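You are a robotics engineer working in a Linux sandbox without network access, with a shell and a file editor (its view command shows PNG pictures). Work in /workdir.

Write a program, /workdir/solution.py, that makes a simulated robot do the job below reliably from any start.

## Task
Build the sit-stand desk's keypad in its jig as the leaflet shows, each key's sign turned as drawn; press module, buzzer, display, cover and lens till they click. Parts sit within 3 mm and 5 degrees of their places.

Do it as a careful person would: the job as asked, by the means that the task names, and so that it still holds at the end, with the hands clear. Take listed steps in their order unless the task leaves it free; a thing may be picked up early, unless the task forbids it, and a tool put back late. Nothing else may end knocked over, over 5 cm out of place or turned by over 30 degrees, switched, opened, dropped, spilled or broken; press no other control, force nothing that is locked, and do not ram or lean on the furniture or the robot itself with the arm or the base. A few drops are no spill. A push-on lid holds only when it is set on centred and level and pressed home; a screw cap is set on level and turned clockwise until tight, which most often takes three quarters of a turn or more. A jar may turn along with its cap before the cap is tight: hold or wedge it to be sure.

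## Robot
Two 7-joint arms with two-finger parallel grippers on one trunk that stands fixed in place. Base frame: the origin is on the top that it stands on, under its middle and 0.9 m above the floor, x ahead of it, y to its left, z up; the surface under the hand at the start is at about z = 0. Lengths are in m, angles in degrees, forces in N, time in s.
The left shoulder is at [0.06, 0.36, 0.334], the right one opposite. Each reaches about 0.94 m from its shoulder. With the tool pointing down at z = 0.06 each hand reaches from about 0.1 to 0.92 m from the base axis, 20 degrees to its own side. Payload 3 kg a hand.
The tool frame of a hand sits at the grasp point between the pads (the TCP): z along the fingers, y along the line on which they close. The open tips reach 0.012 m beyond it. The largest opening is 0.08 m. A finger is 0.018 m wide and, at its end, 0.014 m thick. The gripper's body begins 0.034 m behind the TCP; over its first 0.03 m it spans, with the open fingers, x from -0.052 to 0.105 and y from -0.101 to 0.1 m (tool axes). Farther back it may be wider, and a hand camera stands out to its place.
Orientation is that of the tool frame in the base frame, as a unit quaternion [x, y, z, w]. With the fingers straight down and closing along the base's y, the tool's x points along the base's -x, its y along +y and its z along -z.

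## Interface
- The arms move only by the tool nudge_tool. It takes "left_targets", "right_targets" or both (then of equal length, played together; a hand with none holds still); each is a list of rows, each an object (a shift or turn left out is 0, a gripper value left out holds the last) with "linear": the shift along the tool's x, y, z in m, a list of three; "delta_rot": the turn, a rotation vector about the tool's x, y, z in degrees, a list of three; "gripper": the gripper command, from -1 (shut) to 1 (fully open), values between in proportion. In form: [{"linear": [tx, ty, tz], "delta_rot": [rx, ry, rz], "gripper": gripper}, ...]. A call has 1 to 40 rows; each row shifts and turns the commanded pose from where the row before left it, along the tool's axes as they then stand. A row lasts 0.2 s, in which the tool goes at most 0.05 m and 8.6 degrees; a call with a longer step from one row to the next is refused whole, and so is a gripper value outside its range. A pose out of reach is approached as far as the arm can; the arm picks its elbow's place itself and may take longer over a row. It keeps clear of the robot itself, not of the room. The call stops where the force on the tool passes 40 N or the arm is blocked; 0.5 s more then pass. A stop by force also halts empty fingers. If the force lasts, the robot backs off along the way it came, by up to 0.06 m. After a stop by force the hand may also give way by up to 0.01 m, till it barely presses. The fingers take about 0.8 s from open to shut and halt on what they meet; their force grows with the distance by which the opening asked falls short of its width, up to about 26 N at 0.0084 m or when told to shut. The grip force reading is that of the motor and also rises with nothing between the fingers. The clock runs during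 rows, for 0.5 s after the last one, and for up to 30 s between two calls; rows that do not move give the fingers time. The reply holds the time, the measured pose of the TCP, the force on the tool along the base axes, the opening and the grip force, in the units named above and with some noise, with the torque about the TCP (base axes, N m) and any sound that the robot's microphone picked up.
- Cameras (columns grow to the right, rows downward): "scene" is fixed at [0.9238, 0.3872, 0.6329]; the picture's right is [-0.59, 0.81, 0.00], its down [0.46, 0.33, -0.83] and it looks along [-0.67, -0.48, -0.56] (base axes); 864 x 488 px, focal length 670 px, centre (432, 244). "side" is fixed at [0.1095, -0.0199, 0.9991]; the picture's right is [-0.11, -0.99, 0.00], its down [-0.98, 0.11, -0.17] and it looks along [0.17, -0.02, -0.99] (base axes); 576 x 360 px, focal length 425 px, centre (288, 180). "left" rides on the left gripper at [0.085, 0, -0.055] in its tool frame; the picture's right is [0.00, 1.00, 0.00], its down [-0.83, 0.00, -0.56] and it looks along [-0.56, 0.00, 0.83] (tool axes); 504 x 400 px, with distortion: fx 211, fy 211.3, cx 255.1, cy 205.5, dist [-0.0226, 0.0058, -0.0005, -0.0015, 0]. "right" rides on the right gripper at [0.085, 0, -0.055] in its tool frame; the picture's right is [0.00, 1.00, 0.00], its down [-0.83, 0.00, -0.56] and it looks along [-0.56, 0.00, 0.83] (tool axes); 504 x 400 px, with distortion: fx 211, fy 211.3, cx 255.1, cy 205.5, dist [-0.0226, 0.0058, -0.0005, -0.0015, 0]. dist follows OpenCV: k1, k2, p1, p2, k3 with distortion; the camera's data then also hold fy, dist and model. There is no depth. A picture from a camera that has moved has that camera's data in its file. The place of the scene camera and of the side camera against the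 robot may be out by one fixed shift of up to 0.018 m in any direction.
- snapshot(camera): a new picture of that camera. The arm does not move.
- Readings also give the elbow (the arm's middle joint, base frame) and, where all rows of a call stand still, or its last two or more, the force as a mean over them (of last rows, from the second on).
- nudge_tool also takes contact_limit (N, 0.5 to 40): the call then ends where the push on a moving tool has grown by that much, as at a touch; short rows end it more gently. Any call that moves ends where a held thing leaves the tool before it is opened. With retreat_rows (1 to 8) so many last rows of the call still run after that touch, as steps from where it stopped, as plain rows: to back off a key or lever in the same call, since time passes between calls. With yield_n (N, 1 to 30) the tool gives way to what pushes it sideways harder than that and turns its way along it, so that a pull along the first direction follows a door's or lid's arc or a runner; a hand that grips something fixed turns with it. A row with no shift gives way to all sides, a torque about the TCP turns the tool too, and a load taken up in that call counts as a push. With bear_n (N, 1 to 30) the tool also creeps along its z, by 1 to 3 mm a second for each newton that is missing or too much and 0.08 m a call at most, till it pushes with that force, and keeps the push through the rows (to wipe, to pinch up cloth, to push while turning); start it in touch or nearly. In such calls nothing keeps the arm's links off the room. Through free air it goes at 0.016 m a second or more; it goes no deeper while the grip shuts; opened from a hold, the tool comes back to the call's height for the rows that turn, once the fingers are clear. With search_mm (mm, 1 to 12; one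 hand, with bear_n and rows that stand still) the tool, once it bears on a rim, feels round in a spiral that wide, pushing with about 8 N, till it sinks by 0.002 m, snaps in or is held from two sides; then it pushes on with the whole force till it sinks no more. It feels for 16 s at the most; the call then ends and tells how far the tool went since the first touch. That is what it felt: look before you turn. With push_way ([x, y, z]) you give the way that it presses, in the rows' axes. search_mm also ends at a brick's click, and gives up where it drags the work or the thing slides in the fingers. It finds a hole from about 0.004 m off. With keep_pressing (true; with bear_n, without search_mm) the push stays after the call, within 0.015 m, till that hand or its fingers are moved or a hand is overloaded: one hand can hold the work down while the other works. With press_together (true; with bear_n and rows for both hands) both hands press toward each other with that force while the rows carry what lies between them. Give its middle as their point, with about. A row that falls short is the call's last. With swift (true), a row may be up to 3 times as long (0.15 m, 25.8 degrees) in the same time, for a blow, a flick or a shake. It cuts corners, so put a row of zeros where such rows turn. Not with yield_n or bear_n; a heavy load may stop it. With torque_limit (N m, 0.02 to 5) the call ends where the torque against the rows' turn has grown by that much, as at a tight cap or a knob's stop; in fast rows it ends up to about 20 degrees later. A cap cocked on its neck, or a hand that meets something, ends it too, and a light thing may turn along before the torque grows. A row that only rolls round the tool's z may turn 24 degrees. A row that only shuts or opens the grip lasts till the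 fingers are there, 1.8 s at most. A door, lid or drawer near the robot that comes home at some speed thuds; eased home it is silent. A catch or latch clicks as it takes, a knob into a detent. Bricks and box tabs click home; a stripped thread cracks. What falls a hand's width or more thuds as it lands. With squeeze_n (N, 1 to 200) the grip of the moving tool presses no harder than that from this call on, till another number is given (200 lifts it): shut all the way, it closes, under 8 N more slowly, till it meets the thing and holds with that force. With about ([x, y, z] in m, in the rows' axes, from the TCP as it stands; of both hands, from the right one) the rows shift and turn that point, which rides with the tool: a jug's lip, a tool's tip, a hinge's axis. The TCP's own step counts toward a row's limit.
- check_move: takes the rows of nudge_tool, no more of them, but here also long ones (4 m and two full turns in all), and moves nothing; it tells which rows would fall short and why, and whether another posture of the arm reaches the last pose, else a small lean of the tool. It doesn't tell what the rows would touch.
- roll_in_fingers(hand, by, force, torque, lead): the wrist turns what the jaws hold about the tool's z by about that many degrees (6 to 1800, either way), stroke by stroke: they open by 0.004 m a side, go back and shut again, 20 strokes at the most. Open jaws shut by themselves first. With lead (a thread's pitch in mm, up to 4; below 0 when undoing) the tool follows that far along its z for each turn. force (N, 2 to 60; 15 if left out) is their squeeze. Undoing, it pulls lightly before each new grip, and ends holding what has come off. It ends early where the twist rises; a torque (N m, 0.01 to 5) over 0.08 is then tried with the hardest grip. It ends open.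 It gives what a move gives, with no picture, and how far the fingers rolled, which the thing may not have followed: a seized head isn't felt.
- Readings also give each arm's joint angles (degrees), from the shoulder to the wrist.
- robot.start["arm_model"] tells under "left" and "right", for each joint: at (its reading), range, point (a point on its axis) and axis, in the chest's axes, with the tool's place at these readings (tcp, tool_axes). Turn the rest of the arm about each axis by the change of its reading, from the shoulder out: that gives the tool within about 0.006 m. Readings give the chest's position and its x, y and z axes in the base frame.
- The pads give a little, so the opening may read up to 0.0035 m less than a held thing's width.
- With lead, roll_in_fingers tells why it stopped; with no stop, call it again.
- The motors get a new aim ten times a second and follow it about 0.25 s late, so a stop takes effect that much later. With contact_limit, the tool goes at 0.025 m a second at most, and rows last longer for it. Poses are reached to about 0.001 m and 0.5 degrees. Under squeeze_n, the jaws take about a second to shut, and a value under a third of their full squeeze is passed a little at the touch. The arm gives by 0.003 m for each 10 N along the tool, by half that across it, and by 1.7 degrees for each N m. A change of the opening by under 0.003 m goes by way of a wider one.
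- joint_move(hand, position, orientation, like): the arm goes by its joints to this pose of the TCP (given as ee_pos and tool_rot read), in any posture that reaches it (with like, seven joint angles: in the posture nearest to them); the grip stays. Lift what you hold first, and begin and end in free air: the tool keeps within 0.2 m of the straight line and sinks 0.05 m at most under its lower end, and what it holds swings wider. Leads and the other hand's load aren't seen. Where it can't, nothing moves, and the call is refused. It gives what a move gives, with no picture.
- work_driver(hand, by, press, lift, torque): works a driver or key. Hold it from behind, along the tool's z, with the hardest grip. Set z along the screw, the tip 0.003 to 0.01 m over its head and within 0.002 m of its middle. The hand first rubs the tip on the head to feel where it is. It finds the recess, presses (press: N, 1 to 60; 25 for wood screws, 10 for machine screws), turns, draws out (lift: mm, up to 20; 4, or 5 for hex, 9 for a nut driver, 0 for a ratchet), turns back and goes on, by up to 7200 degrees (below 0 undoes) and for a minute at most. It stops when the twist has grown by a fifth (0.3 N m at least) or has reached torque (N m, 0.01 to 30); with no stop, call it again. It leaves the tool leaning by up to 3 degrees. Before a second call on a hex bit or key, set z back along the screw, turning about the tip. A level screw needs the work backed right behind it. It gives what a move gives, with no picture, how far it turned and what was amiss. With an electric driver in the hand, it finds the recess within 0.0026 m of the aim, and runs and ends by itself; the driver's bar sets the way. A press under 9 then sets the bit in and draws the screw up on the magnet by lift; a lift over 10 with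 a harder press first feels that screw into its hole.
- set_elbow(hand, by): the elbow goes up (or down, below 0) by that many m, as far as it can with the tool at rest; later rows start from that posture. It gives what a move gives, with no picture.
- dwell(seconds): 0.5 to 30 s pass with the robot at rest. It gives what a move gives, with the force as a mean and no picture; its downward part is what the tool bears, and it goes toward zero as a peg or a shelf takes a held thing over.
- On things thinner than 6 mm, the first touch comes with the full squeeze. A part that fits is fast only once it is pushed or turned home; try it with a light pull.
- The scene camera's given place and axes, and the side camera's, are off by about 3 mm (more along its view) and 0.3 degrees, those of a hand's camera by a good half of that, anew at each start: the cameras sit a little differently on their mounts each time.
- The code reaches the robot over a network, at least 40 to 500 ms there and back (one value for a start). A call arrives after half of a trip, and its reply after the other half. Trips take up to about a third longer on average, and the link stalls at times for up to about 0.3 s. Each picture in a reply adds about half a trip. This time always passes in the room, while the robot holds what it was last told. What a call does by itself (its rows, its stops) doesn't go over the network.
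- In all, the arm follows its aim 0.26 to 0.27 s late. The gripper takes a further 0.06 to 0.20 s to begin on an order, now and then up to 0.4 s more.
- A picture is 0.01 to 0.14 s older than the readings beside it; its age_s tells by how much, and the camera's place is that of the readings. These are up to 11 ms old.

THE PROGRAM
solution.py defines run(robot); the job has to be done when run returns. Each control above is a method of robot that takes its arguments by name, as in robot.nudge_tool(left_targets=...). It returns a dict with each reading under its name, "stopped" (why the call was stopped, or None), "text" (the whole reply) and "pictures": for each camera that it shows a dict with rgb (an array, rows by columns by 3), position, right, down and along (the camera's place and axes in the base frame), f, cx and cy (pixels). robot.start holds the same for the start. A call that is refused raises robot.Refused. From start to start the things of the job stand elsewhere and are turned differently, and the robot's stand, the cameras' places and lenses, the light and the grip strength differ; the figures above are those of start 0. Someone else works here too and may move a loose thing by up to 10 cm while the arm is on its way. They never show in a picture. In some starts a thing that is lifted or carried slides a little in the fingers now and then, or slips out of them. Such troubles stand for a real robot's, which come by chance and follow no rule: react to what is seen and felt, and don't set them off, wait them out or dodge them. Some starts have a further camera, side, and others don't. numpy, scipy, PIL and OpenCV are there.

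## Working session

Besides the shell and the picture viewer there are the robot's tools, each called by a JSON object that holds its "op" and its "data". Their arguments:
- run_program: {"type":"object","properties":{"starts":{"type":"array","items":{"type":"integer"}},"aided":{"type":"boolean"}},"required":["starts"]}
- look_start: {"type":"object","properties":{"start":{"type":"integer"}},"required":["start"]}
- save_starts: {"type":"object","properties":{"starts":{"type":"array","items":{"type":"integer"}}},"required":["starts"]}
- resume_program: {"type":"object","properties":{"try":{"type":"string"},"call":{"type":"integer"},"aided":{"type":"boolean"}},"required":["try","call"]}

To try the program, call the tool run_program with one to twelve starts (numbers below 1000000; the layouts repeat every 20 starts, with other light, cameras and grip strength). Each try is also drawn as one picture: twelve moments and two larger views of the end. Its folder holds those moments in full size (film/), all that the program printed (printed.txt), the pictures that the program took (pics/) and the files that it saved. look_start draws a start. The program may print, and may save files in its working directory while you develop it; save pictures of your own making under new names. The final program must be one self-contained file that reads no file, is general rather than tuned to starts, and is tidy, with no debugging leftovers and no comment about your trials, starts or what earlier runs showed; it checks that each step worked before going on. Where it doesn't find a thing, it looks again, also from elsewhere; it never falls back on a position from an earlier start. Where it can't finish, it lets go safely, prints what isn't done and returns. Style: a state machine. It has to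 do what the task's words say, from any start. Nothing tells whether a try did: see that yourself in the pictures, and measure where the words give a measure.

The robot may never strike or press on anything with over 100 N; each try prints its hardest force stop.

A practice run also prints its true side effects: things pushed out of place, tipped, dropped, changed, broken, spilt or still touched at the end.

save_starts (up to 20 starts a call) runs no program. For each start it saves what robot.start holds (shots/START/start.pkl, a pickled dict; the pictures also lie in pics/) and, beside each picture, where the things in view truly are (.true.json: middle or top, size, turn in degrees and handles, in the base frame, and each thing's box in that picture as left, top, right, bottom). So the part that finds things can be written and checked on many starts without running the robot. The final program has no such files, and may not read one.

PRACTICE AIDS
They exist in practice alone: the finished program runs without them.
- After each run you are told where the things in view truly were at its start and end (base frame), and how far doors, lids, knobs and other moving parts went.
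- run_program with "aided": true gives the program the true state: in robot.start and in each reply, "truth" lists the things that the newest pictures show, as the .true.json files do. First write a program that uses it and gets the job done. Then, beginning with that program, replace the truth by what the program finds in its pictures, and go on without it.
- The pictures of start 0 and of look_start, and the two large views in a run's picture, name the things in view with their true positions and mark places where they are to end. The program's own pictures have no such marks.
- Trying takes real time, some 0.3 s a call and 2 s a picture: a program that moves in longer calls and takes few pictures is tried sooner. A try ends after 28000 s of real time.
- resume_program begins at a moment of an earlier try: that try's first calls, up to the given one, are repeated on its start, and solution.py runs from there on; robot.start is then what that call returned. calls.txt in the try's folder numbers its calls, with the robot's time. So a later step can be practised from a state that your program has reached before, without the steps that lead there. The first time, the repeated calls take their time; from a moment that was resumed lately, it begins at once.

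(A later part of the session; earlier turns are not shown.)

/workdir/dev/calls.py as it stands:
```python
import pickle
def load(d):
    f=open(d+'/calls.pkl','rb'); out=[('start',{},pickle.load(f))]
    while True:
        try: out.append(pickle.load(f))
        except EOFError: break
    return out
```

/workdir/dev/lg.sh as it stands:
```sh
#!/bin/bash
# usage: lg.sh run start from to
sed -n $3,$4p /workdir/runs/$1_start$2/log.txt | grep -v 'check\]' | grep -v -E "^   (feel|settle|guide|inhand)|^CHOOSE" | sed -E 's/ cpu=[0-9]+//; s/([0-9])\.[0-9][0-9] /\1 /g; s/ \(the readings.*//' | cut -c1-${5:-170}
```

```bash
cd /workdir; cat src/e_bench.py
```

```text
# ---------------------------------------------------------------- the work place

TABLE = Block.of((-1000, 2000), (-2000, 2000), (-1000, TABLE_TOP / MM))
MAST = [Block.of((-50, 50), (-50, 50), (0, 62), round=True), Block.of((-5, 45), (-25, 25), (0, 900), round=True),
        Block.of((-40, 74), (-27, 27), (85, 110))]
SURROUNDINGS = [Block.of((-1000, 2000), (side * 610, side * 2000), (0, 100)) for side in (-1, 1)]
HAND = [Block.of((-24, 24), (-102, 102), (-50, -34)), Block.of((-33, 33), (-102, 102), (-110, -50)),
        Block.of((-52, -28), (-18, 18), (-82, -46)), Block.of((30, 112), (-26, 26), (-100, -46)),
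        Block.of((-55, 55), (-55, 55), (-260, -100), round=True)]
# An arm keeps its fingers and these balls on its hand (x, y, z and radius in mm) out of the posts round each base.
BALLS = np.array([(x, y, z, 14.5) for x in (-7, 7) for y in range(-87, 88, 29) for z in (-45, -90)]
                 + [(x, y, z, radius) for y in (-12, 0, 12)
                    for x, z, radius in ((96, -49, 0), (107.5, -65, 0), (-47.5, -50.5, 7.5))]) * MM
SEARCH_ORDER = [(BOARD, COVER, FRAME), (LENS, DISPLAY, SIT, STAND, DOME), (MODULE, ARROW), (BUZZER,)]
LAYERS = (17 * MM, 24 * MM, 37 * MM)    # where the tops of things lie: on the mat, on other things, on the keypad
HOLLOW = (FRAME, COVER)
FOUND, SURE = 0.47, 0.56                # the least score at which a thing counts as seen, and one that leaves no doubt


@cache
def finger_skin(opening_mm):
    return np.concatenate([block.skin(2.5 * MM) for block in finger_blocks(opening_mm * MM)])


@cache
def hand_skin(opening_mm):
    """Points over the fingers and, with a margin, over the rest of the hand."""
    return np.concatenate([finger_skin(opening_mm)] + [block.at(np.eye(4), 1.5 * MM).skin(9 * MM) for block in HAND])


@cache
def hand_balls(opening_mm):
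    fingers = np.concatenate([block.skin(6 * MM) for block in finger_blocks(opening_mm * MM)])
    return np.r_[BALLS, np.pad(fingers, ((0, 0), (0, 1)))]


def posts_round(base):
    """The foot and column of an arm, and the wider collar that sits a little off their axis."""
    collar = base + np.array([5.2, -6.4 * np.sign(base[1])]) * MM
    return [Block(make_pose([*centre, height * MM]), np.array([radius, radius, half]) * MM, round=True)
            for centre, radius, height, half in ((base, 72, 200, 200), (collar, 93.3, 96, 64.5))]


def hand_points(opening, held=None, grip=None):
    points = hand_skin(round(opening / MM))
    return points if held is None else np.r_[points, apply(grip, held.kind.shape.skin)]


def clearance(points, blocks, enough):
    """The least distance between points and blocks, as far as it is less than enough."""
    points = points[np.argsort(points[:, 2])]
    for block in blocks:
        low, high = block.bounds
        near = points[:np.searchsorted(points[:, 2], high[2] + enough)]
        near = near[((near > low - enough) & (near < high + enough)).all(1)]
        if len(near):
            enough = min(enough, block.distance(near).min())
    return enough


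def is_clear(points, blocks, margin):
    return clearance(points, blocks, margin) >= margin


class Bench:
    """What is known of the work place."""

    def __init__(self):
        self.mat = self.leaflet = self.jig = None
        self.risers = []
        self.stands = {}        # for each kind that is laid out on risers, its pose on them
        self.loose = []
        self.built = {}         # for each step that is done, its part
        self.mistaken = []      # things that a closer look did not bear out
        self.least = FOUND      # the score that a thing needs; it is eased while a part stays unfound

    def assembly(self):
        return [] if self.jig is None else [Thing(JIG, self.jig), *self.built.values()]

    def place_of(self, step):
        """Where a step's part belongs, going by the part that guides it."""
        keypad = self.jig
        for other, thing in self.built.items():
            if thing.kind is step.guide:
                keypad = thing.pose @ inverse(other.pose)
        return flat_pose([*keypad[:2, 3], BOARD_SEAT], yaw_of(keypad)) @ step.pose

    def line_up(self, guide, views, blocks):
        """Measures a guide anew, since the keypad has some play in its jig."""
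        for thing in self.built.values():
            if thing.kind is guide:
                others = [block for other in self.built.values() if other is not thing for block in other.blocks(MM)]
                fit = fit_shape(guide.shape, thing.pose, views, (1, 1, 0.05, 0.02, 0.02, 0.3), (3, 2, 1.5),
                                blocks + others)
                if fit.count > 40 and fit.score > 0.55:
                    thing.pose = fit.pose

    def measure_placed(self, step, views):
        """The part of a step as it lies at its place."""
        kind, shape = step.kind, step.kind.shape
        self.line_up(step.guide, views, shape.blocks_at(self.place_of(step), 2 * MM))
        place = self.place_of(step)
        blocks = [block for other, thing in self.built.items()
                  if other is not step and thing.kind not in (BOARD, COVER) for block in thing.blocks()]

        def fit_from(start):
            return fit_shape(shape, slide(shape, start, views, 2 * MM, blocks).pose, views,
                             (1, 1, 1, 3, 3, 2), (3, 2, 1.5), blocks)

        fit = max((fit_from(shifted(place, rise * MM * Z)) for rise in (0, 2, 4, 6)),
                  key=lambda fit: fit.score - 10 * abs(fit.pose[2, 3] - place[2, 3]))
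        others = [fit_from(shape.turned(fit.pose, rotation)) for rotation in lookalikes(kind)[1:] if rotation[2, 2] > 0]
        others += [fit_from(fit.pose @ twin) for twin in twins(kind)]
        fit = max([fit] + [other for other in others if other.score > fit.score + 0.05], key=lambda fit: fit.score)
        return as_thing(kind, fit, views, blocks, 0.0)

    def record(self, step, pose):
        """Notes a step as done, with its part lying level at its seat."""
        height = self.place_of(step)[2, 3]
        self.built[step] = Thing(step.kind, flat_pose([*pose[:2, 3], height], yaw_of(pose)))

    def offset(self, step, thing):
        """How far a thing is from a step's place: sideways, upward, and its turn or tilt in degrees."""
        pose = inverse(self.place_of(step)) @ thing.pose
        yaw = wrap(yaw_of(pose), step.kind.period) if step.kind.period else 0
        return np.linalg.norm(pose[:2, 3]), pose[2, 3], max(abs(yaw), tilt_of(pose))

    def is_on_place(self, step, thing):
        """Whether a thing lies over a step's place, if not yet home."""
        return np.less(self.offset(step, thing), (step.play * MM, 6 * MM, 20)).all()

    def is_buried(self, step):
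        """Whether a loose thing lies where a step's part belongs."""
        return any(thing.overlaps(Thing(step.kind, self.place_of(step))) for thing in self.loose)

    def things_on(self, thing):
        return [other for other in self.loose if other is not thing and other.lies_on(thing)]

    def solids(self, but=None):
        """The blocks of the jig and of all parts."""
        return [block for thing in self.assembly() + self.loose if thing is not but for block in thing.blocks()]

    def fixtures(self):
        """The blocks of all that is not to be moved."""
        standing = [block.at(np.eye(4), 3 * MM) for block in [*MAST, *SURROUNDINGS, self.leaflet] if block]
        built = [block for thing in self.assembly() for block in thing.blocks()]
        return [block for block in [TABLE, self.mat] if block] + self.risers + standing + built

    def obstacles(self, but=None):
        return self.fixtures() + [block for thing in self.loose if thing is not but for block in thing.blocks(MM)]

    def missing(self):
        kinds = [step.kind for step in STEPS if step not in self.built]
        for thing in self.loose:
            if thing.kind in kinds:
                kinds.remove(thing.kind)
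        return kinds

    def beyond_mat(self, place):
        """How far a place lies outside the mat's outline, and the direction away from the mat."""
        distances = self.mat.distance(np.r_[place[:2], -1] + MM * np.array([NEITHER, X, Y]))
        return distances[0], unit(np.r_[distances[1:] - distances[0], 0])

    def ground(self):
        """The table, and the mat as far as it surely reaches."""
        return [TABLE, self.mat.at(np.eye(4), -3 * MM * (X + Y))]

    def supports(self, kind, place, rotation, but=None):
        """The levels and slopes on which a thing may rest at a place."""
        radius = np.linalg.norm(kind.shape.size[:2]) / 2 + 6 * MM
        beyond, outward = self.beyond_mat(place)
        found = []
        if beyond < radius:
            found += [(MAT_TOP, NEITHER)] + [(MAT_TOP + RISER, NEITHER)] * (kind in RISERS)
        if beyond > -radius:
            found.append((TABLE_TOP, NEITHER))
        if abs(beyond) < radius:
            found += [(TABLE_TOP, np.cross(Z, outward) * slope) for slope in ((12, 24) if kind.small else (4, 10, 17))]
        footprint = apply(kind.shape.resting(place, rotation, 0), kind.shape.skin)[::5] * [1, 1, 0]
        tops = sorted({round(block.pose[2, 3] + block.half[2], 3) for block in self.solids(but) + self.risers
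                       if block.distance(footprint + block.pose[2, 3] * Z).min() < 2 * MM})
        found += [(top, NEITHER) for top in tops]
        if tops:
            along, across = rotation[:, :2].T
            leans = [18 * X, 18 * Y] if kind.small else [5 * across, *np.outer((9, 18, 28, 39), along)]
            found += [(level, sign * lean) for level in (found[0][0], *tops[:2]) for lean in leans for sign in (1, -1)]
        return found

    def restings(self, kind, eye, point, rotation, but=None):
        """The poses in which a thing may rest whose top is seen from an eye toward a point."""
        shape, poses = kind.shape, []
        for level, slope in self.supports(kind, point, rotation, but):
            leaning = turn(slope) @ rotation
            top = apply(shape.resting(point, leaning, level), shape.centre)[2] + np.abs(rotation[2]) @ shape.size / 2
            place = eye + (point - eye) * (eye[2] - top) / (eye[2] - point[2])
            poses.append(shape.resting(place, leaning, level))
        return poses

    def lookalike_risers(self, kind):
        """The wooden risers have much the colour and the width of a dome on its side."""
        return [block.at(np.eye(4), 3 * MM) for block in self.risers if kind is DOME]

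    def is_wood(self, thing, views):
        """Whether what looks like a dome on its side is rather a riser or the jig's rim."""
        if thing.kind is not DOME or abs(thing.pose[2, 2]) > 0.7:
            return False
        behind = [(thing.centre + 0.03 * unit(thing.centre - view.eye), view.eye) for view in views]
        beyond = (np.abs(apply(inverse(self.jig), thing.centre)) - JIG.body.half)[:2].max()
        return (-12 * MM < beyond < 2 * MM
                or any(all(riser.hides(point[None], eye) for point, eye in behind) for riser in self.risers))

    def guesses(self, kind, count, views, top, taken):
        for rest in rests_of(kind):
            for eye, point, rotation in top.candidates(kind, rest, count, taken + self.lookalike_risers(kind)):
                near = best_views(point, views, kind.small)
                guess = near and recognise(kind, self.restings(kind, eye, point, rotation), near, self.ground())
                if guess and not self.is_wood(guess, near):
                    yield guess

    def find_jig(self, views):
        """The jig's rough pose, from single pictures, since the cameras are not yet matched to each other."""
        fits = [fit_shape(JIG.shape, make_pose(point, rotation), [view], (4, 4, 3, 0.5, 0.5, 2), (6, 4, 3, 2, 1.5))
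                for _, point, rotation in TopView(views, JIG_TOP).candidates(JIG, np.eye(3), 3, [self.leaflet])
                for view in best_views(point, views)]
        best = max(fits, key=lambda fit: fit.evidence, default=None)
        return flat_pose([*best.pose[:2, 3], JIG_TOP], yaw_of(best.pose)) if best and best.score > 0.55 else None

    def taken(self, kind, layer):
        """The blocks over which a kind is not looked for in one of the layers."""
        things = [thing for thing in self.assembly() + self.loose
                  if (True, kind.small and thing.kind.small, thing.kind is kind)[layer]]
        return [self.leaflet] + [block for thing in things for block in thing.blocks(-2 * MM * bool(layer))]

    def is_credible(self, guess, layer, views):
        """Whether a guess is good enough and has room. Other things may reach into the hollow parts."""
        others, views = self.assembly() + self.loose, best_views(guess.centre, views, guess.kind.small)
        if layer and guess.kind not in HOLLOW and any(other.shows_through(guess, views) for other in others):
            return False
        if layer:
            sure = guess.kind in HOLLOW and guess.score > SURE
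            others = [] if sure else [thing for thing in others if thing.kind is not FRAME]
        refuted = any(thing.kind is guess.kind and np.linalg.norm(thing.centre - guess.centre) < 8 * MM
                      for thing in self.mistaken)
        least = self.least if self.beyond_mat(guess.centre)[0] < 0.14 else SURE
        return guess.score > least and not refuted and not any(map(guess.overlaps, others))

    def search(self, views, layers=(0, 1, 2)):
        """Looks for the missing parts, and adds those that it finds."""
        tops = {layer: TopView(views, LAYERS[layer]) for layer in layers}
        for group in SEARCH_ORDER:
            wanted, guesses = Counter(kind for kind in self.missing() if kind in group), []
            for layer, (kind, count) in itertools.product(layers, wanted.items()):
                found = self.guesses(kind, count + 1 + 2 * kind.small, views, tops[layer], self.taken(kind, layer))
                guesses += [(guess, layer) for guess in found]
            guesses.sort(key=lambda pair: (pair[1] if pair[0].score > SURE else len(LAYERS), -pair[0].score))
            for guess, layer in guesses:
                if guess.kind in self.missing() and self.is_credible(guess, layer, views):
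                    self.add(guess)

    def add(self, thing):
        self.loose.append(thing)
        if thing.kind in RISERS and abs(thing.pose[2, 3] - MAT_TOP - RISER) < 2 * MM and tilt_of(thing.pose) < 2:
            if self.beyond_mat(thing.centre)[0] < 0 and np.linalg.norm(thing.centre - self.jig[:3, 3]) > 0.06:
                self.risers += [block.at(thing.pose) for block in RISERS[thing.kind]]
                self.stands.setdefault(thing.kind, thing.pose)

    def measure(self, thing, views):
        """Measures a loose thing anew from close pictures, or forgets it if they do not show it."""
        kind, centre = thing.kind, thing.centre
        blocks = self.solids(but=thing)
        upright = [turn(Z, yaw_of(thing.pose))] if tilt_of(thing.pose) < 45 else []
        starts = [thing.pose] + [kind.shape.resting(centre, rotation, level) for rotation in upright
                                 for level, slope in self.supports(kind, centre, rotation, thing) if not slope.any()]
        best = recognise(kind, starts, views, self.ground(), blocks, 4 * MM, thing.tint)
        if best.score < 0.6 or tilt_of(best.pose) > 5:
            top = TopView(views, centre[2] + kind.shape.size[2] / 2, centre, kind.shape.size[0] / 2 + 0.03)
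            for rest in rests_of(kind):
                for eye, point, rotation in top.candidates(kind, rest, 1, blocks + self.lookalike_risers(kind)):
                    starts = self.restings(kind, eye, point, rotation, thing)
                    guess = recognise(kind, starts, views, self.ground(), blocks, 4 * MM)
                    if guess.score > best.score + 0.03 and not self.is_wood(guess, views):
                        best = guess
        if best.score > self.least:
            thing.pose, thing.score, thing.tint = best.pose, best.score, best.tint
        else:
            self.forget(thing)

    def forget(self, thing):
        self.loose.remove(thing)
        self.mistaken.append(thing)

    def drop_vanished(self, views):
        """Forgets the loose things that the pictures should show and do not."""
        for thing in list(self.loose):
            near = [view for view in best_views(thing.centre, views) if np.linalg.norm(view.eye - thing.centre) < 0.2]
            if near:
                fit = fit_shape(thing.kind.shape, thing.pose, near, (2, 2, 1, 2, 2, 3), blocks=self.solids(but=thing))
                if fit.count > 30 and fit.score < 0.25:
                    self.forget(thing)
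```

```bash
cd /workdir; cat src/f_arm.py; cat src/d_search.py | sed -n 1,110p
```

```text
# ---------------------------------------------------------------- arms

DOWN = np.diag([-1.0, 1.0, -1.0])
GIVE = 0.3 * MM         # of the arm, along the tool, for each newton
WRIST_BACK, WRIST_ASIDE = 0.21, 0.088       # where the wrist lies from the TCP
FOLDED, STRETCHED = 0.215, 0.8              # how near to the shoulder and how far from it the wrist gets
ROOMY = 0.35                                # how far from the base the wrist turns freely
EASY_POSTURE = [0, -10, 0, 140, 0, 50, 0]
GENTLE, FULL_SQUEEZE = 6, 200               # limits of the fingers' force


class Trouble(Exception):
    """A step did not go as planned; the job takes it up again."""


def tool_pose(position, yaw, pitch=0.0):
    """The tool pointing down; a pitch above zero lifts the camera's side."""
    return make_pose(position, turn(Z, yaw) @ turn(Y, pitch) @ DOWN)


def looking_at(point, yaw, pitch, distance):
    """The tool pose from which the hand's camera looks straight at a point."""
    tool = tool_pose(NEITHER, yaw, pitch)
    return shifted(tool, point - apply(tool @ CAMERA, distance * Z))


def backed_off(tool, distance):
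    return shifted(tool, -distance * tool[:3, 2])


class Arm:
    """One arm: keeps track of its commanded pose and turns poses into rows."""

    def __init__(self, robot, side, sounds):
        self.robot, self.side, self.sounds = robot, side, sounds
        self.sign = 1 if side == 'left' else -1
        start = robot.start
        self.shoulder = np.array(start['chest position']) + start['arm_model'][side]['point'][0]
        self.bases = self.shoulder[:2] * [[1, 1], [1, -1]]
        self.posts = [posts_round(base) for base in self.bases]
        self.rest = tool_pose((0.3, 0.62 * self.sign, 0.2), 0)
        self.stood_back = 0     # degrees by which the idle arm is turned backward from its rest
        self.mount = Mount()
        self.read(start)
        self.aim, self.width = self.pose, self.opening

    def read(self, reply):
        self.stopped = reply.get('stopped') or ''
        self.pose = make_pose(reply[self.side + '_ee_pos'],
                              Rotation.from_quat(reply[self.side + '_tool_rot']).as_matrix())
        self.opening = reply[self.side + '_opening']
        self.force = np.array(reply[self.side + '_force'])
        self.joints = reply[self.side + '_joint angles']
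        self.sounds += re.findall('snap|click|pop', str(reply.get('heard')))

    @property
    def resting(self):
        return self.stood_back > 0 or gap_between(self.pose, self.rest)[0] < 0.03

    @property
    def holds(self):
        """Whether the fingers still stand as far apart as the thing that they took is wide."""
        return self.opening > self.width - 4 * MM

    @property
    def wound_up(self):
        """Whether the upper arm or the forearm is rolled so far round that little is in reach."""
        return max(abs(self.joints[2]), abs(self.joints[4])) > 110

    def wrist(self, pose):
        """A pose as yaw, lean and twist; the yaw is counted the way that the wrist can get there."""
        lean = swing(-Z, pose[:3, 2])
        yaw = yaw_of(make_pose(rotation=turn(-lean) @ pose[:3, :3] @ DOWN))
        reach = pose[:3, 3] - self.shoulder
        middle = np.degrees(np.arctan2(reach[1], reach[0])) - 45 * self.sign
        return middle + wrap(yaw - middle), lean, abs(wrap(yaw - middle))

    def effort(self, pose):
        """How awkward it is for the arm to work at a pose and to rise from it; beyond 10 it is not worth trying."""
        reach = apply(pose, -WRIST_BACK * Z) - self.shoulder
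        risen = reach + Z * np.clip(-reach[2], 0, 0.05)

        def passes(post):
            along = np.clip((post - self.bases[0]) @ reach[:2] / (reach[:2] @ reach[:2]), 0, 1)
            return np.linalg.norm(self.bases[0] + along * reach[:2] - post)

        fold = (risen @ risen + WRIST_ASIDE ** 2 - FOLDED ** 2) / (
            2 * WRIST_ASIDE * np.sqrt(risen @ risen - (risen @ pose[:3, 2]) ** 2 + 1e-9))
        if fold < 0.5 or np.linalg.norm(reach) > STRETCHED or passes(MAST[1].pose[:2, 3]) < 0.1:
            return np.inf
        tightness = (max(0, 1.1 - fold) / 0.18, max(0, 0.195 - passes(self.bases[1])) / 0.018)
        return (np.square(tightness).sum() + (self.wrist(pose)[2] / 150) ** 4
                + ((np.linalg.norm(reach[:2]) - 0.44) / 0.3) ** 2)

    def crowding(self, pose, opening):
        """A cost like the effort, for a hand that comes near the base of either arm."""
        nearest = np.linalg.norm(self.bases - pose[:2, 3], axis=1).argmin()
        if np.linalg.norm(pose[:2, 3] - self.bases[nearest]) > 0.26:
            return 0.0
        balls = hand_balls(round(opening / MM))
        room = min((post.distance(apply(pose, balls[:, :3])) - balls[:, 3]).min() for post in self.posts[nearest])
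        return (max(0, 4 * MM - room) / (1.5 * MM)) ** 2

    def strain(self, pose, opening):
        return self.effort(pose) + self.crowding(pose, opening)

    def roomy(self, pose):
        """The pose, moved so far from the arm's own base that the hand is free to rise and to turn."""
        away = (apply(pose, -WRIST_BACK * Z) - self.shoulder) * [1, 1, 0]
        return shifted(pose, unit(away) * max(0, ROOMY - np.linalg.norm(away)))

    def course(self, start, goal):
        """Points from start to goal: a straight line, bent where it comes near the arm's own base."""
        points = np.linspace(start, goal, 41) - self.shoulder
        radii = np.hypot(points[:, 0], points[:, 1])
        points[:, :2] *= np.maximum(1, min(ROOMY, radii[0], radii[-1]) / radii)[:, None]
        return points + self.shoulder

    def path(self, start, goals, step, turn_step=7.5):
        poses = []
        for goal in goals:
            (yaw0, lean0, _), (yaw1, lean1, _) = self.wrist(start), self.wrist(goal)
            distance, angle = gap_between(start, goal)
            if angle < 30 and distance < 0.1:
                yaw1 = yaw0 + wrap(yaw1 - yaw0)
            course = self.course(start[:3, 3], goal[:3, 3])
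            length = 40 * np.linalg.norm(np.diff(course, axis=0), axis=1).max()
            sweep = abs(yaw1 - yaw0) + np.linalg.norm(lean1 - lean0)
            count = max(1, int(np.ceil(max(length / step, sweep / turn_step) - 1e-6)))
            for t in np.arange(1, count + 1) / count:
                rotation = turn(lean0 + t * (lean1 - lean0)) @ turn(Z, yaw0 + t * (yaw1 - yaw0)) @ DOWN
                poses.append(make_pose([np.interp(40 * t, np.arange(41), c) for c in course.T], rotation))
            start = goal
        return poses

    @staticmethod
    def rows(start, poses):
        steps = [inverse(a) @ b for a, b in zip([start] + poses, poses)]
        return [{'linear': s[:3, 3].tolist(), 'delta_rot': turn_of(s[:3, :3]).tolist()} for s in steps]

    def send(self, rows, end, **options):
        """Runs rows that should end at a pose. Tells whether they did."""
        reply = self.robot.nudge_tool(**{self.side + '_targets': rows}, **options)
        self.read(reply)
        distance, angle = gap_between(self.pose, end)
        self.aim = end if not self.stopped and distance < 3 * MM and angle < 1 else self.pose
        return not self.stopped and distance < 12 * MM and angle < 4

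    def move(self, *goals, step=0.04, **options):
        poses = self.path(self.aim, goals, step)
        for first in range(0, len(poses), 40):
            piece = poses[first:first + 40]
            if not self.send(self.rows(self.aim, piece), piece[-1], **options):
                return False
        return True

    def can_reach(self, *goals):
        paths = (self.path(self.aim, goals, 0.04 * scale, 7.5 * scale) for scale in (1, 2, 4, 8))
        rows = self.rows(self.aim, next(poses for poses in paths if len(poses) <= 40))
        try:
            reply = self.robot.check_move(**{self.side + '_targets': rows})
        except self.robot.Refused:
            return False
        return 'short' not in reply['text']

    def move_by_joints(self, goal):
        """Goes to a pose in free air, into an easy posture. Where that is refused, the arm stays as it is."""
        orientation = Rotation.from_matrix(goal[:3, :3]).as_quat().tolist()
        with suppress(self.robot.Refused):
            self.read(self.robot.set_elbow(hand=self.side, by=0.3))
            self.read(self.robot.joint_move(hand=self.side, position=goal[:3, 3].tolist(),
                                            orientation=orientation, like=EASY_POSTURE))
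        self.aim = self.pose

    def stand_back(self, angle):
        """Turns the idle arm about its base, which takes its shoulder out of the other arm's way."""
        base = make_pose(self.shoulder)
        if angle != self.stood_back:
            self.move(*[base @ flat_pose(NEITHER, part * self.sign) @ inverse(base) @ self.rest
                        for part in np.linspace(self.stood_back, angle, 5)[1:]])
        self.stood_back = angle

    def settle(self, goal, gains=(0.7, 0.45, 0.3)):
        """Brings the tool onto a goal close by. It lands with some scatter, so the corrections fade."""
        for gain in gains:
            miss = goal[:3, 3] - self.pose[:3, 3]
            twist = turn_of(goal[:3, :3] @ self.pose[:3, :3].T)
            self.move(make_pose(self.aim[:3, 3] + gain * miss, turn(gain * twist) @ self.aim[:3, :3]))

    def feel(self, shift, limit=3, step=2 * MM):
        """Shifts the tool slowly. Tells whether it got there without a touch."""
        return self.move(shifted(self.aim, shift), step=step, contact_limit=limit)

    def bear(self, force, shifts=(NEITHER,) * 8, **options):
        """Pushes along the fingers with a force while the tool shifts, then eases off where it has got to."""
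        self.send([{'linear': (shift @ self.aim[:3, :3]).tolist()} for shift in shifts], self.aim,
                  bear_n=force, **options)
        if not self.stopped:
            push = max(0.0, -self.force @ self.pose[:3, 2])
            self.send([{'linear': [0, 0, -GIVE * push]}], self.pose)

    def wiggle(self, centre, radius):
        """Bears lightly on the work and circles round a place, so that a part on a rim drops in."""
        circle = [centre + radius * turn(Z, angle) @ X for angle in range(0, 361, 30)]
        self.bear(3, np.diff([self.pose[:3, 3], *[centre] * 3, *circle, *[centre] * 3], axis=0) * [1, 1, 0])

    def set_width(self, width):
        self.width = float(np.clip(width, 0, FULL_OPENING))
        self.send([{'gripper': 2 * self.width / FULL_OPENING - 1}, {}, {}], self.aim, squeeze_n=FULL_SQUEEZE)

    def open_to(self, width, leeway=3 * MM):
        """Sets the empty fingers to a width, unless they are about there."""
        if max(abs(self.width - width), abs(self.opening - width)) > leeway:
            self.set_width(width)
            if abs(self.opening - width) > 3 * MM:
                raise Trouble('the fingers are blocked')

    def grip(self, least):
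        """Closes the fingers gently, and then with the full squeeze, unless they have closed beyond a width."""
        self.send([{'gripper': -1}], self.aim, squeeze_n=GENTLE)
        if self.opening > least:
            self.send([{'gripper': -1}, {}], self.aim, squeeze_n=FULL_SQUEEZE)
        self.width = self.opening

    def look(self):
        picture = self.robot.snapshot(camera=self.side)['pictures'][self.side]
        return View(picture, self.pose, self.width, self.mount)


# ---------------------------------------------------------------- finding things in pictures

CUBE_TURNS = Rotation.create_group('O').as_matrix().round()
LEAFLET_SIZE = (420, 320)


@dataclass(eq=False)
class Thing:
    kind: Kind
    pose: np.ndarray
    score: float = 0.0
    tint: float = 0.0       # how well it has shown its colour so far; glare may hide it in a later picture

    @property
    def centre(self):
        return apply(self.pose, self.kind.shape.centre)

    def blocks(self, grow=0.0):
        return self.kind.shape.blocks_at(self.pose, grow)

    def distance_to(self, other):
        points = apply(self.pose, np.r_[self.kind.shape.skin, [self.kind.body.pose[:3, 3]]])
        return min(block.distance(points).min() for block in other.blocks())

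    def lies_on(self, other):
        """Whether the other thing would lift or tip this one as it rises."""
        body = other.kind.body.at(other.pose)
        points = body.at(np.eye(4), -np.minimum(body.half, 2 * MM)).skin(4 * MM)
        points = np.concatenate([points + rise * MM * Z for rise in range(3, 24, 3)])
        points = points[body.distance(points) > 2.5 * MM]
        return any(block.distance(points).min() < 0 for block in self.blocks(MM))

    def shows_through(self, other, views):
        """Whether this thing's edges still show in pictures where the other thing should hide them."""
        if not views or self.distance_to(other) > 0.02:
            return False
        whole, rest = (slide(self.kind.shape, self.pose, views, 1.5 * MM, blocks) for blocks in ([], other.blocks(-MM)))
        hidden = whole.count - rest.count
        return hidden > 8 and whole.score * whole.count - rest.score * rest.count > hidden * max(0.7 * rest.score, 0.2)

    def overlaps(self, other):
        return min(self.distance_to(other), other.distance_to(self)) < -2.5 * MM


class TopView:
    """Pictures laid flat on one level; each spot comes from the picture that sees it most steeply."""
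    CELL = 1.5 * MM
    FLATTEST = 0.55

    def __init__(self, views, level, around=None, reach=0.22):
        middles = np.array([view.eye[:2] for view in views] if around is None else [around[:2]])
        self.level = level
        self.low = np.maximum(middles.min(0) - reach, (0.06, -0.57))
        high = np.minimum(middles.max(0) + reach, (0.6, 0.57))
        xs, ys = (np.arange(a, b, self.CELL) for a, b in zip(self.low, high))
        points = np.stack(np.broadcast_arrays(xs[None], ys[:, None], level), -1)
        self.rgb = np.ones(points.shape, np.float32)
        self.grain = np.zeros((*points.shape[:2], 2), np.float32)
        self.eyes = np.zeros(points.shape) + Z
        steepest = np.full(points.shape[:2], self.FLATTEST)
        for view in views:
            shown = cv2.erode(view.shows(points).astype(np.uint8), np.ones((3, 3)))
            steep = shown * unit(view.eye - points)[..., 2]
            rgb, better = view.colours(points).astype(np.float32), steep > steepest
            self.rgb[better], self.eyes[better], steepest[better] = rgb[better], view.eye, steep[better]
            self.grain[better] = grain_of(rgb, 0.1)[better]
        self.grain = cv2.GaussianBlur(self.grain, (0, 0), 0.7)
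        self.seen = steepest > self.FLATTEST

    def place(self, cells):
        return self.low + np.asarray(cells) * self.CELL

    def match(self, shape, rotation):
        """For each spot, how well the shape's outline fits with its centre there."""
        points, tangents = shape.seen_from(shape.centre + rotation.T @ [0.02, 0.02, 1])
        cells = np.round((points - shape.centre) @ rotation[:2].T / self.CELL).astype(int)
        doubled = -(tangents @ rotation[:2].T @ [1, 1j]) ** 2
        reach = np.abs(cells).max(0)
        stencil = np.zeros(2 * reach[::-1] + 1, complex)
        np.add.at(stencil, tuple((cells + reach).T[::-1]), doubled / np.abs(doubled).sum())
        return sum(cv2.filter2D(self.grain[..., i], -1, part.astype(np.float32), borderType=cv2.BORDER_CONSTANT)
                   for i, part in enumerate((stencil.real, stencil.imag)))

    def candidates(self, kind, rest, count, taken=()):
        """The likeliest sightings (eye, point, rotation) of a thing that lies with one of its sides up."""
        size, upright = np.abs(rest) @ kind.shape.size, rest[2, 2] > 0.5
        if not kind.small:
            period = kind.period
        elif upright and abs(size[0] - size[1]) < MM:
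            period = 90 if kind.period else 1
        else:
            period = 180
        yaws = np.arange(0, period, min(15, 0.4 / size[:2].max()))
        matches = np.array([self.match(kind.shape, turn(Z, yaw) @ rest) for yaw in yaws])
        width = int(size[:2].min() / self.CELL) | 1
        colour = cv2.dilate(likeness(self.rgb, kind.colour).astype(np.float32), np.ones((5, 5)))
        score = matches.max(0) * np.sqrt(np.clip(cv2.blur(colour, (width, width)) / 0.5, 0.1, 1))
        for block in taken:
            outline = (block.skin(0.01)[:, :2] - self.low) / self.CELL
            cv2.fillConvexPoly(score, cv2.convexHull(outline.round().astype(np.int32)), 0)
        peaks = np.argwhere((score == cv2.dilate(score, np.ones((width, width)))) & (score > 0.08))
        peaks = sorted(peaks, key=lambda cell: -score[tuple(cell)])[:count]
        doubts = (0, 90) if not upright and abs(size[0] - size[1]) < 3 * MM else (0,)
        return [(self.eyes[row, column], np.r_[self.place((column, row)), self.level],
                 turn(Z, yaws[matches[:, row, column].argmax()] + more) @ rest)
                for row, column in peaks for more in doubts]
```

```bash
cd /workdir; cat src/b_shapes.py; grep -n '\] \* ' src/*.py
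```

```text
# ---------------------------------------------------------------- the parts and the leaflet's steps

class Shape:
    """A rigid thing as a camera sees it: points along its edges, and the solids that hide them.

    Measures are given in mm. An edge point shows when either of its two normals faces the camera.
    """

    def __init__(self, spacing):
        self.spacing = spacing
        self.edges = np.zeros((0, 4, 3))
        self.blocks = []

    def add(self, points, tangents, first, second):
        rows = np.stack(np.broadcast_arrays(np.asarray(points) * MM, tangents, first, second), 1)
        self.edges = np.concatenate([self.edges, rows])
        return self

    def line(self, a, b, first=Z, second=Z):
        a, b = np.array(a, float), np.array(b, float)
        count = max(1, int(np.linalg.norm(b - a) / self.spacing))
        along = (np.arange(count)[:, None] + 1) / (count + 1)
        return self.add(a + (b - a) * along, unit(b - a), first, second)

    def polygon(self, corners, z):
        for a, b in zip(corners, corners[1:] + corners[:1]):
            self.line((*a, z), (*b, z))
        return self

    def rect(self, x, y, length, width, z, face=Z, wall=0):
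        """A level rectangle. It shows with its face, or with its wall (1 outer, -1 inner)."""
        centre, half = np.array([x, y, z], float), np.array([length, width, 0]) / 2
        for out, along in ((X, Y), (Y, X), (-X, Y), (-Y, X)):
            middle = centre + out * half
            self.line(middle - along * half, middle + along * half, face, wall * out)
        return self

    def circle(self, x, y, radius, z, face=Z, wall=0):
        angles = np.linspace(0, 2 * np.pi, max(10, int(6.3 * radius / self.spacing)), endpoint=False)
        out = np.c_[np.cos(angles), np.sin(angles), 0 * angles]
        return self.add([x, y, z] + radius * out, np.cross(Z, out), face, wall * out)

    def solid(self, length, width, low, high, round=False, at=(0, 0)):
        self.blocks.append(Block.of((at[0] - length / 2, at[0] + length / 2),
                                    (at[1] - width / 2, at[1] + width / 2), (low, high), round))
        return self

    def box(self, length, width, low, high, foot=True):
        self.rect(0, 0, length, width, high, Z, 1).solid(length, width, low, high)
        if foot:
            self.rect(0, 0, length, width, low, -Z, 1)
        if high - low > 3:
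            for i, j in itertools.product((-1, 1), repeat=2):
                corner = (i * length / 2, j * width / 2)
                self.line((*corner, low), (*corner, high), i * X, j * Y)
        return self

    def drum(self, radius, low, high, foot=True):
        self.circle(0, 0, radius, high, Z, 1).solid(2 * radius, 2 * radius, low, high, round=True)
        return self.circle(0, 0, radius, low, -Z, 1) if foot else self

    @cached_property
    def skin(self):
        return np.concatenate([block.skin(max(2 * MM, block.half.max() / 8)) for block in self.blocks])

    @cached_property
    def centre(self):
        return (self.skin.min(0) + self.skin.max(0)) / 2

    @cached_property
    def size(self):
        return np.ptp(self.skin, axis=0)

    def blocks_at(self, pose, grow=0.0):
        return [block.at(pose, grow) for block in self.blocks]

    def turned(self, pose, rotation):
        """The pose after a turn about the shape's centre, given in the shape's own axes."""
        return pose @ make_pose(self.centre - rotation @ self.centre, rotation)

    def resting(self, place, rotation, level):
        """The pose in which the shape rests on a level, with its centre over a place."""
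        position = np.r_[place[:2], 0] - rotation @ self.centre
        position[2] = level - (self.skin @ rotation[2]).min()
        return make_pose(position, rotation)

    def seen_from(self, eye):
        """The edge points that show from an eye in the shape's own frame, and their tangents."""
        to_eye = unit(eye - self.edges[:, 0])
        facing = np.einsum('nij,nj->ni', self.edges[:, 2:], to_eye).max(1) > 0.15
        points, tangents = self.edges[facing, 0], self.edges[facing, 1]
        for block in self.blocks:
            way, radius = eye - block.pose[:3, 3], block.half[0]
            if block.round and block.half[2] > 2 * MM and np.hypot(*way[:2]) > 0.4 * np.linalg.norm(way):
                angles = np.arctan2(way[1], way[0]) + np.array([-1, 1]) * np.arccos(radius / np.hypot(*way[:2]))
                sides = [[radius * np.cos(a), radius * np.sin(a), z * block.half[2]]
                         for a in angles for z in np.linspace(-0.7, 0.7, 5)]
                points = np.r_[points, apply(block.pose, sides)]
                tangents = np.r_[tangents, np.tile(Z, (len(sides), 1))]
        shown = np.ones(len(points), bool)
        for block in self.blocks:
            shown &= ~block.at(np.eye(4), -0.3 * MM).hides(points, eye)
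        return points[shown], tangents[shown]


# Places on the keypad in mm: x runs from the display's end to the keys' end, y to the rear.
KEYS_X = (-22, 12, 46, 80)
PINS = ((-5, 18.5), (63, -18.5))
DISPLAY_AT, MODULE_AT, BUZZER_AT, FRAME_AT = (-68, 10.4), (-89, -14.4), (-57, -14.4), (29, 0)
NEITHER = np.zeros(3)


def jig_shape():
    """The wooden jig with the keypad's shell in it; its origin is level with the wood's top."""
    shape = Shape(5).solid(227.2, 75.2, -7, 0).rect(0, 0, 211.2, 59.2, 0)
    shape.rect(0, 0, 227.2, 75.2, 0, NEITHER, -1).rect(0, 0, 227.2, 75.2, 0, NEITHER, 1)
    for pin in PINS:
        shape.solid(4, 4, 0, 8, round=True, at=pin)
    return shape


def board_shape():
    shape = Shape(2.5).solid(202, 50, 0, 1.6).rect(0, 0, 201.6, 49.8, 1.6, NEITHER, -1)
    for x in KEYS_X:
        shape.circle(x, 0, 10.56, 3.7, NEITHER, -1).circle(x, 0, 8.44, 3.7, NEITHER, 1).circle(x, 0, 6.1, 1.9)
    shape.circle(*BUZZER_AT, 8.0, 3.7, NEITHER, -1).circle(*BUZZER_AT, 6.3, 3.7, NEITHER, 1)
    for x, y in PINS:
        shape.circle(x, y, 2.6, 1.6)
    return shape


def frame_shape():
    shape = Shape(3).box(134.8, 46, 0, 10.5)
    for z, face in ((10.5, Z), (0, -Z)):
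        for x in KEYS_X:
            shape.rect(x - FRAME_AT[0], 0, 26.75, 26.75, z, face)
        for x, y in PINS:
            shape.circle(x - FRAME_AT[0], y, 2.5, z, face)
    return shape


def cover_shape():
    shape = Shape(3).box(209.7, 58, 0, 13.7).rect(*DISPLAY_AT, 43.8, 22.2, 13.7)
    for x in KEYS_X:
        shape.rect(x, 0, 23.7, 23.7, 13.7)
    return shape


def key_shape(sign, head=None):
    shape = Shape(1.6).box(21.6, 21.6, 4.1, 15.6, foot=False).box(26.1, 26.1, 0, 4.1)
    shape.rect(0, 0, 18, 18, 0, -Z).polygon(sign, 15.6)
    return shape.circle(*head, 15.6) if head else shape


@dataclass(eq=False)
class Kind:
    """A kind of part. The fingers hold it by the first solid of its shape."""
    name: str
    shape: Shape
    colour: tuple           # logarithms of red / green, blue / green and brightness, against the table
    tips: float = 0         # mm from the part's bottom up to the fingertips
    period: int = 360       # degrees after which it is the same again; 0 if it is round

    @property
    def body(self):
        return self.shape.blocks[0]

    @cached_property
    def sides(self):
        """Points over the faces that the pads may touch."""
        return self.body.skin(max(0.8 * MM, self.body.half.max() / 25))

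    @property
    def small(self):
        return self.shape.size[0] < 0.06


GREY = (-0.09, 0.14)
MAT_COLOUR = (-0.31, 0.38, -0.5)
JIG = Kind('jig', jig_shape(), (*GREY, -0.95))
BOARD = Kind('circuit board', board_shape(), (-0.65, -0.38, -0.75), tips=-1)
MODULE = Kind('radio module', Shape(1.2).box(17.8, 11.8, 0, 8.4).rect(0, 0, 11.9, 9, 9.5).solid(12, 9, 8, 9.5),
              (-0.5, 0.7, -0.6), tips=3.5, period=180)
BUZZER = Kind('buzzer', Shape(1.0).drum(5.7, 0, 9.4).circle(0, 0, 1.2, 9.4), (-0.03, 0.04, -1.3),
              tips=3.5, period=0)
DISPLAY = Kind('display', Shape(2).box(45.8, 23.9, 0, 10).rect(0, 0, 43.5, 21.6, 10), (-0.04, 0.02, -1.0),
               tips=3.5, period=180)
DOME = Kind('key dome', Shape(1.0).drum(7.9, 0, 7.2).drum(5.4, 7.2, 9.6, foot=False), (0.31, -0.28, -0.1),
            tips=3, period=0)
FRAME = Kind('key frame', frame_shape(), (-0.03, 0.03, 0.15), tips=3.5, period=180)
ARROW = Kind('arrow key', key_shape([(0, 6.6), (7.2, -5.6), (-7.2, -5.6)]), (*GREY, -0.55), tips=8)
SIT = Kind('sit key', key_shape([(-3.6, 2.7), (-0.9, 2.7), (-0.9, -1.7), (4.6, -1.9), (4.8, -8.7), (2.1, -8.7),
                                 (2.1, -4.5), (-3.4, -4.3)], (-2, 6, 2.6)), (-0.6, 0.72, -0.7), tips=8)
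STAND = Kind('stand key', key_shape([(-2.9, 3.9), (2.9, 3.9), (2.8, -9.3), (-2.8, -9.3)], (0, 6.9, 2.55)),
             (-0.88, -0.47, -0.8), tips=8)
COVER = Kind('cover', cover_shape(), (*GREY, -0.85), tips=5)
LENS = Kind('lens', Shape(2).box(49.4, 26.6, 2.9, 4.9).solid(43, 21, 0, 2.9), (0.74, -0.04, -1.3),
            tips=1.8, period=180)


@dataclass(eq=False)
class Step:
    """One part's place on the keypad, in mm from the middle of the board's underside."""
    kind: Kind
    at: tuple
    seat: float             # height of the part's bottom when it is home
    entry: float            # how far above that it first meets its guides
    guide: Kind             # the part that it is lined up with
    yaw: float = 0
    clicks: bool = False
    floor: float = 0        # height, over the seat, of what lies under the fingertips
    play: float = 2         # how far it may sit off its place as the guide gives it

    @property
    def pose(self):
        return flat_pose(np.array([*self.at, self.seat]) * MM, self.yaw)


STEPS = [
    Step(BOARD, (0, 0), 0, 12, JIG, floor=1.3, play=3),
    Step(MODULE, MODULE_AT, 1.6, 3, BOARD, clicks=True),
    Step(BUZZER, BUZZER_AT, 1.6, 3, BOARD, clicks=True),
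    Step(DISPLAY, DISPLAY_AT, 1.6, 3, BOARD, clicks=True),
    *[Step(DOME, (x, 0), 1.6, 3, BOARD) for x in KEYS_X],
    Step(FRAME, FRAME_AT, 1.6, 11, BOARD),
    Step(ARROW, (KEYS_X[0], 0), 7.1, 5, FRAME),
    Step(ARROW, (KEYS_X[1], 0), 7.1, 5, FRAME, yaw=180),
    Step(SIT, (KEYS_X[2], 0), 7.1, 5, FRAME),
    Step(STAND, (KEYS_X[3], 0), 7.1, 5, FRAME),
    Step(COVER, (0, 0), 1.6, 10, FRAME, clicks=True),
    Step(LENS, DISPLAY_AT, 12.4, 3, COVER, clicks=True, floor=2.9),
]

# Heights as the arms read them.
TABLE_TOP, MAT_TOP, JIG_TOP, BOARD_SEAT = 0.5 * MM, 9.0 * MM, 16.0 * MM, 15.2 * MM

# The board and the lens are laid out on two risers each.
RISER = 8 * MM
RISERS = {kind: [Block.of((x - 4, x + 4), (-half, half), (-8, 0)) for x in (-apart, apart)]
          for kind, apart, half in ((BOARD, 57, 30), (LENS, 13, 17))}

# By what a long part can be lifted when its sides are out of reach: a bar between two key holes, or the flats of a
# dome's twelve-sided ring. Each has its place along the part, the fingers' yaw, their tips' height, and a width.
HANDLES = {COVER: [(-5, 90, 5, 10.3)], FRAME: [(0, 90, 3.5, 7.25)],
           BOARD: [(x, yaw, 2, 20.5) for x in KEYS_X[:3] for yaw in (-15, 15, -45, 45) if x > 0 or abs(yaw) < 45]}
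src/a_geometry.py:129:            nearest = -(start[:, :2] * way[:, :2]).sum(1) / length
src/a_geometry.py:130:            miss = ((start[:, :2] + nearest[:, None] * way[:, :2]) ** 2).sum(1)
src/c_vision.py:129:        across = pixels[:, None] + normals[:, None] * steps[:, None]
src/c_vision.py:181:        scale = np.r_[scale, [3 * MM] * 3, [0.3] * 3, 0.002]
src/d_search.py:115:    large = 1 + np.flatnonzero(stats[1:, cv2.CC_STAT_AREA] * top.CELL ** 2 > 0.04 ** 2)
src/d_search.py:177:    middle, pitch = make_pose(X * MM * FRAME_AT[0] * (kind is not FRAME)), (KEYS_X[1] - KEYS_X[0]) * MM
src/e_bench.py:176:            found += [(MAT_TOP, NEITHER)] + [(MAT_TOP + RISER, NEITHER)] * (kind in RISERS)
src/e_bench.py:181:        footprint = apply(kind.shape.resting(place, rotation, 0), kind.shape.skin)[::5] * [1, 1, 0]
src/e_bench.py:183:                       if block.distance(footprint + block.pose[2, 3] * Z).min() < 2 * MM})
src/f_arm.py:41:        self.bases = self.shoulder[:2] * [[1, 1], [1, -1]]
src/f_arm.py:207:        self.bear(3, np.diff([self.pose[:3, 3], *[centre] * 3, *circle, *[centre] * 3], axis=0) * [1, 1, 0])
src/g_plan.py:45:        axis = Y - axes[2] * axes[2, 1]
src/g_plan.py:94:            lines += [(level, 1.0)] * int(abs(line[2]) > 0.1)
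src/g_plan.py:301:        for pitch in best_pitch(grip)[0] * np.array([1, 0.8, 0.5]):
src/h_job.py:279:                bench.loose += [thing] * (thing.score > FOUND)
src/h_job.py:363:        if not arm.feel(plan.grasp[:3, 2] * (HOVER - 8 * MM), limit=4, step=4 * MM):
src/h_job.py:366:        if arm.feel(plan.grasp[:3, 2] * 8 * MM, limit=4):
src/h_job.py:374:            arm.feel(plan.grasp[:3, 2] * (4 * MM if plan.handle else 2.6 * MM - bite), limit=2, step=MM)
src/h_job.py:553:            arm.send([{}] * 3, arm.aim)
src/h_job.py:558:            self.held, self.astray, self.reviewed = None, arm.pose[:3, 3] * [1, 1, 0], False
```

```bash
cd /workdir; cat dev/snd.py; python3 dev/snd.py 037 038 039 042 | tail -60; dev/lg.sh 042 125 0 99999 170 | tail -60
```

```text
import sys,re,glob
from collections import Counter
sys.path.insert(0,'/workdir/dev')
from calls import load
C=Counter(); odd=[]
for d in [d for a in sys.argv[1:] for d in sorted(glob.glob(f'/workdir/runs/{a}*'))]:
    L=open(d+'/log.txt').read().split('\n'); st=None; last='touch'; net=0; k=0
    for l in L:
        m=re.match(r'([A-Z_]+) #(\d+) t=\S+ cpu=\d+ \w+ ?(.*)',l)
        if m:
            st=(m[1],m[3]); k=0
            if m[1]=='PRESS': C[('presses',m[3])]+=1
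        if l.startswith('   bear None'): k+=1
        m=re.search(r'heard: ([^|]*)',l)
        if m:
            C[(st[0],st[1],m[1].strip(),k)]+=1; net+=m[1].count('snap')-m[1].count('pop')
    if net!=5 and 'built' in L[-3]: odd.append((d[-12:],net))
for k in sorted(C,key=str): print(k,C[k])
print(odd)
('INSERT', 'buzzer', 'snap', 0) 47
('INSERT', 'cover', 'snap', 0) 36
('INSERT', 'cover', 'snap', 1) 6
('INSERT', 'cover', 'snap', 2) 2
('INSERT', 'display', 'pop', 0) 1
('INSERT', 'display', 'snap', 0) 45
('INSERT', 'display', 'snap', 1) 2
('INSERT', 'lens', 'pop', 0) 1
('INSERT', 'lens', 'snap', 0) 14
('INSERT', 'radio module', 'pop', 0) 1
('INSERT', 'radio module', 'snap', 0) 48
('PRESS', 'buzzer', 'snap', 0) 1
('PRESS', 'display', 'snap', 0) 2
('PRESS', 'lens', 'snap', 0) 29
('PRESS', 'lens', 'snap, pop', 0) 1
('PRESS', 'radio module', 'snap', 0) 1
('presses', 'buzzer') 1
('presses', 'display') 2
('presses', 'key dome') 2
('presses', 'lens') 32
('presses', 'radio module') 1
('presses', 'stand key') 1
[('042_start125', 4)]sed: -e expression #1, char 8: invalid usage of line address 0
```

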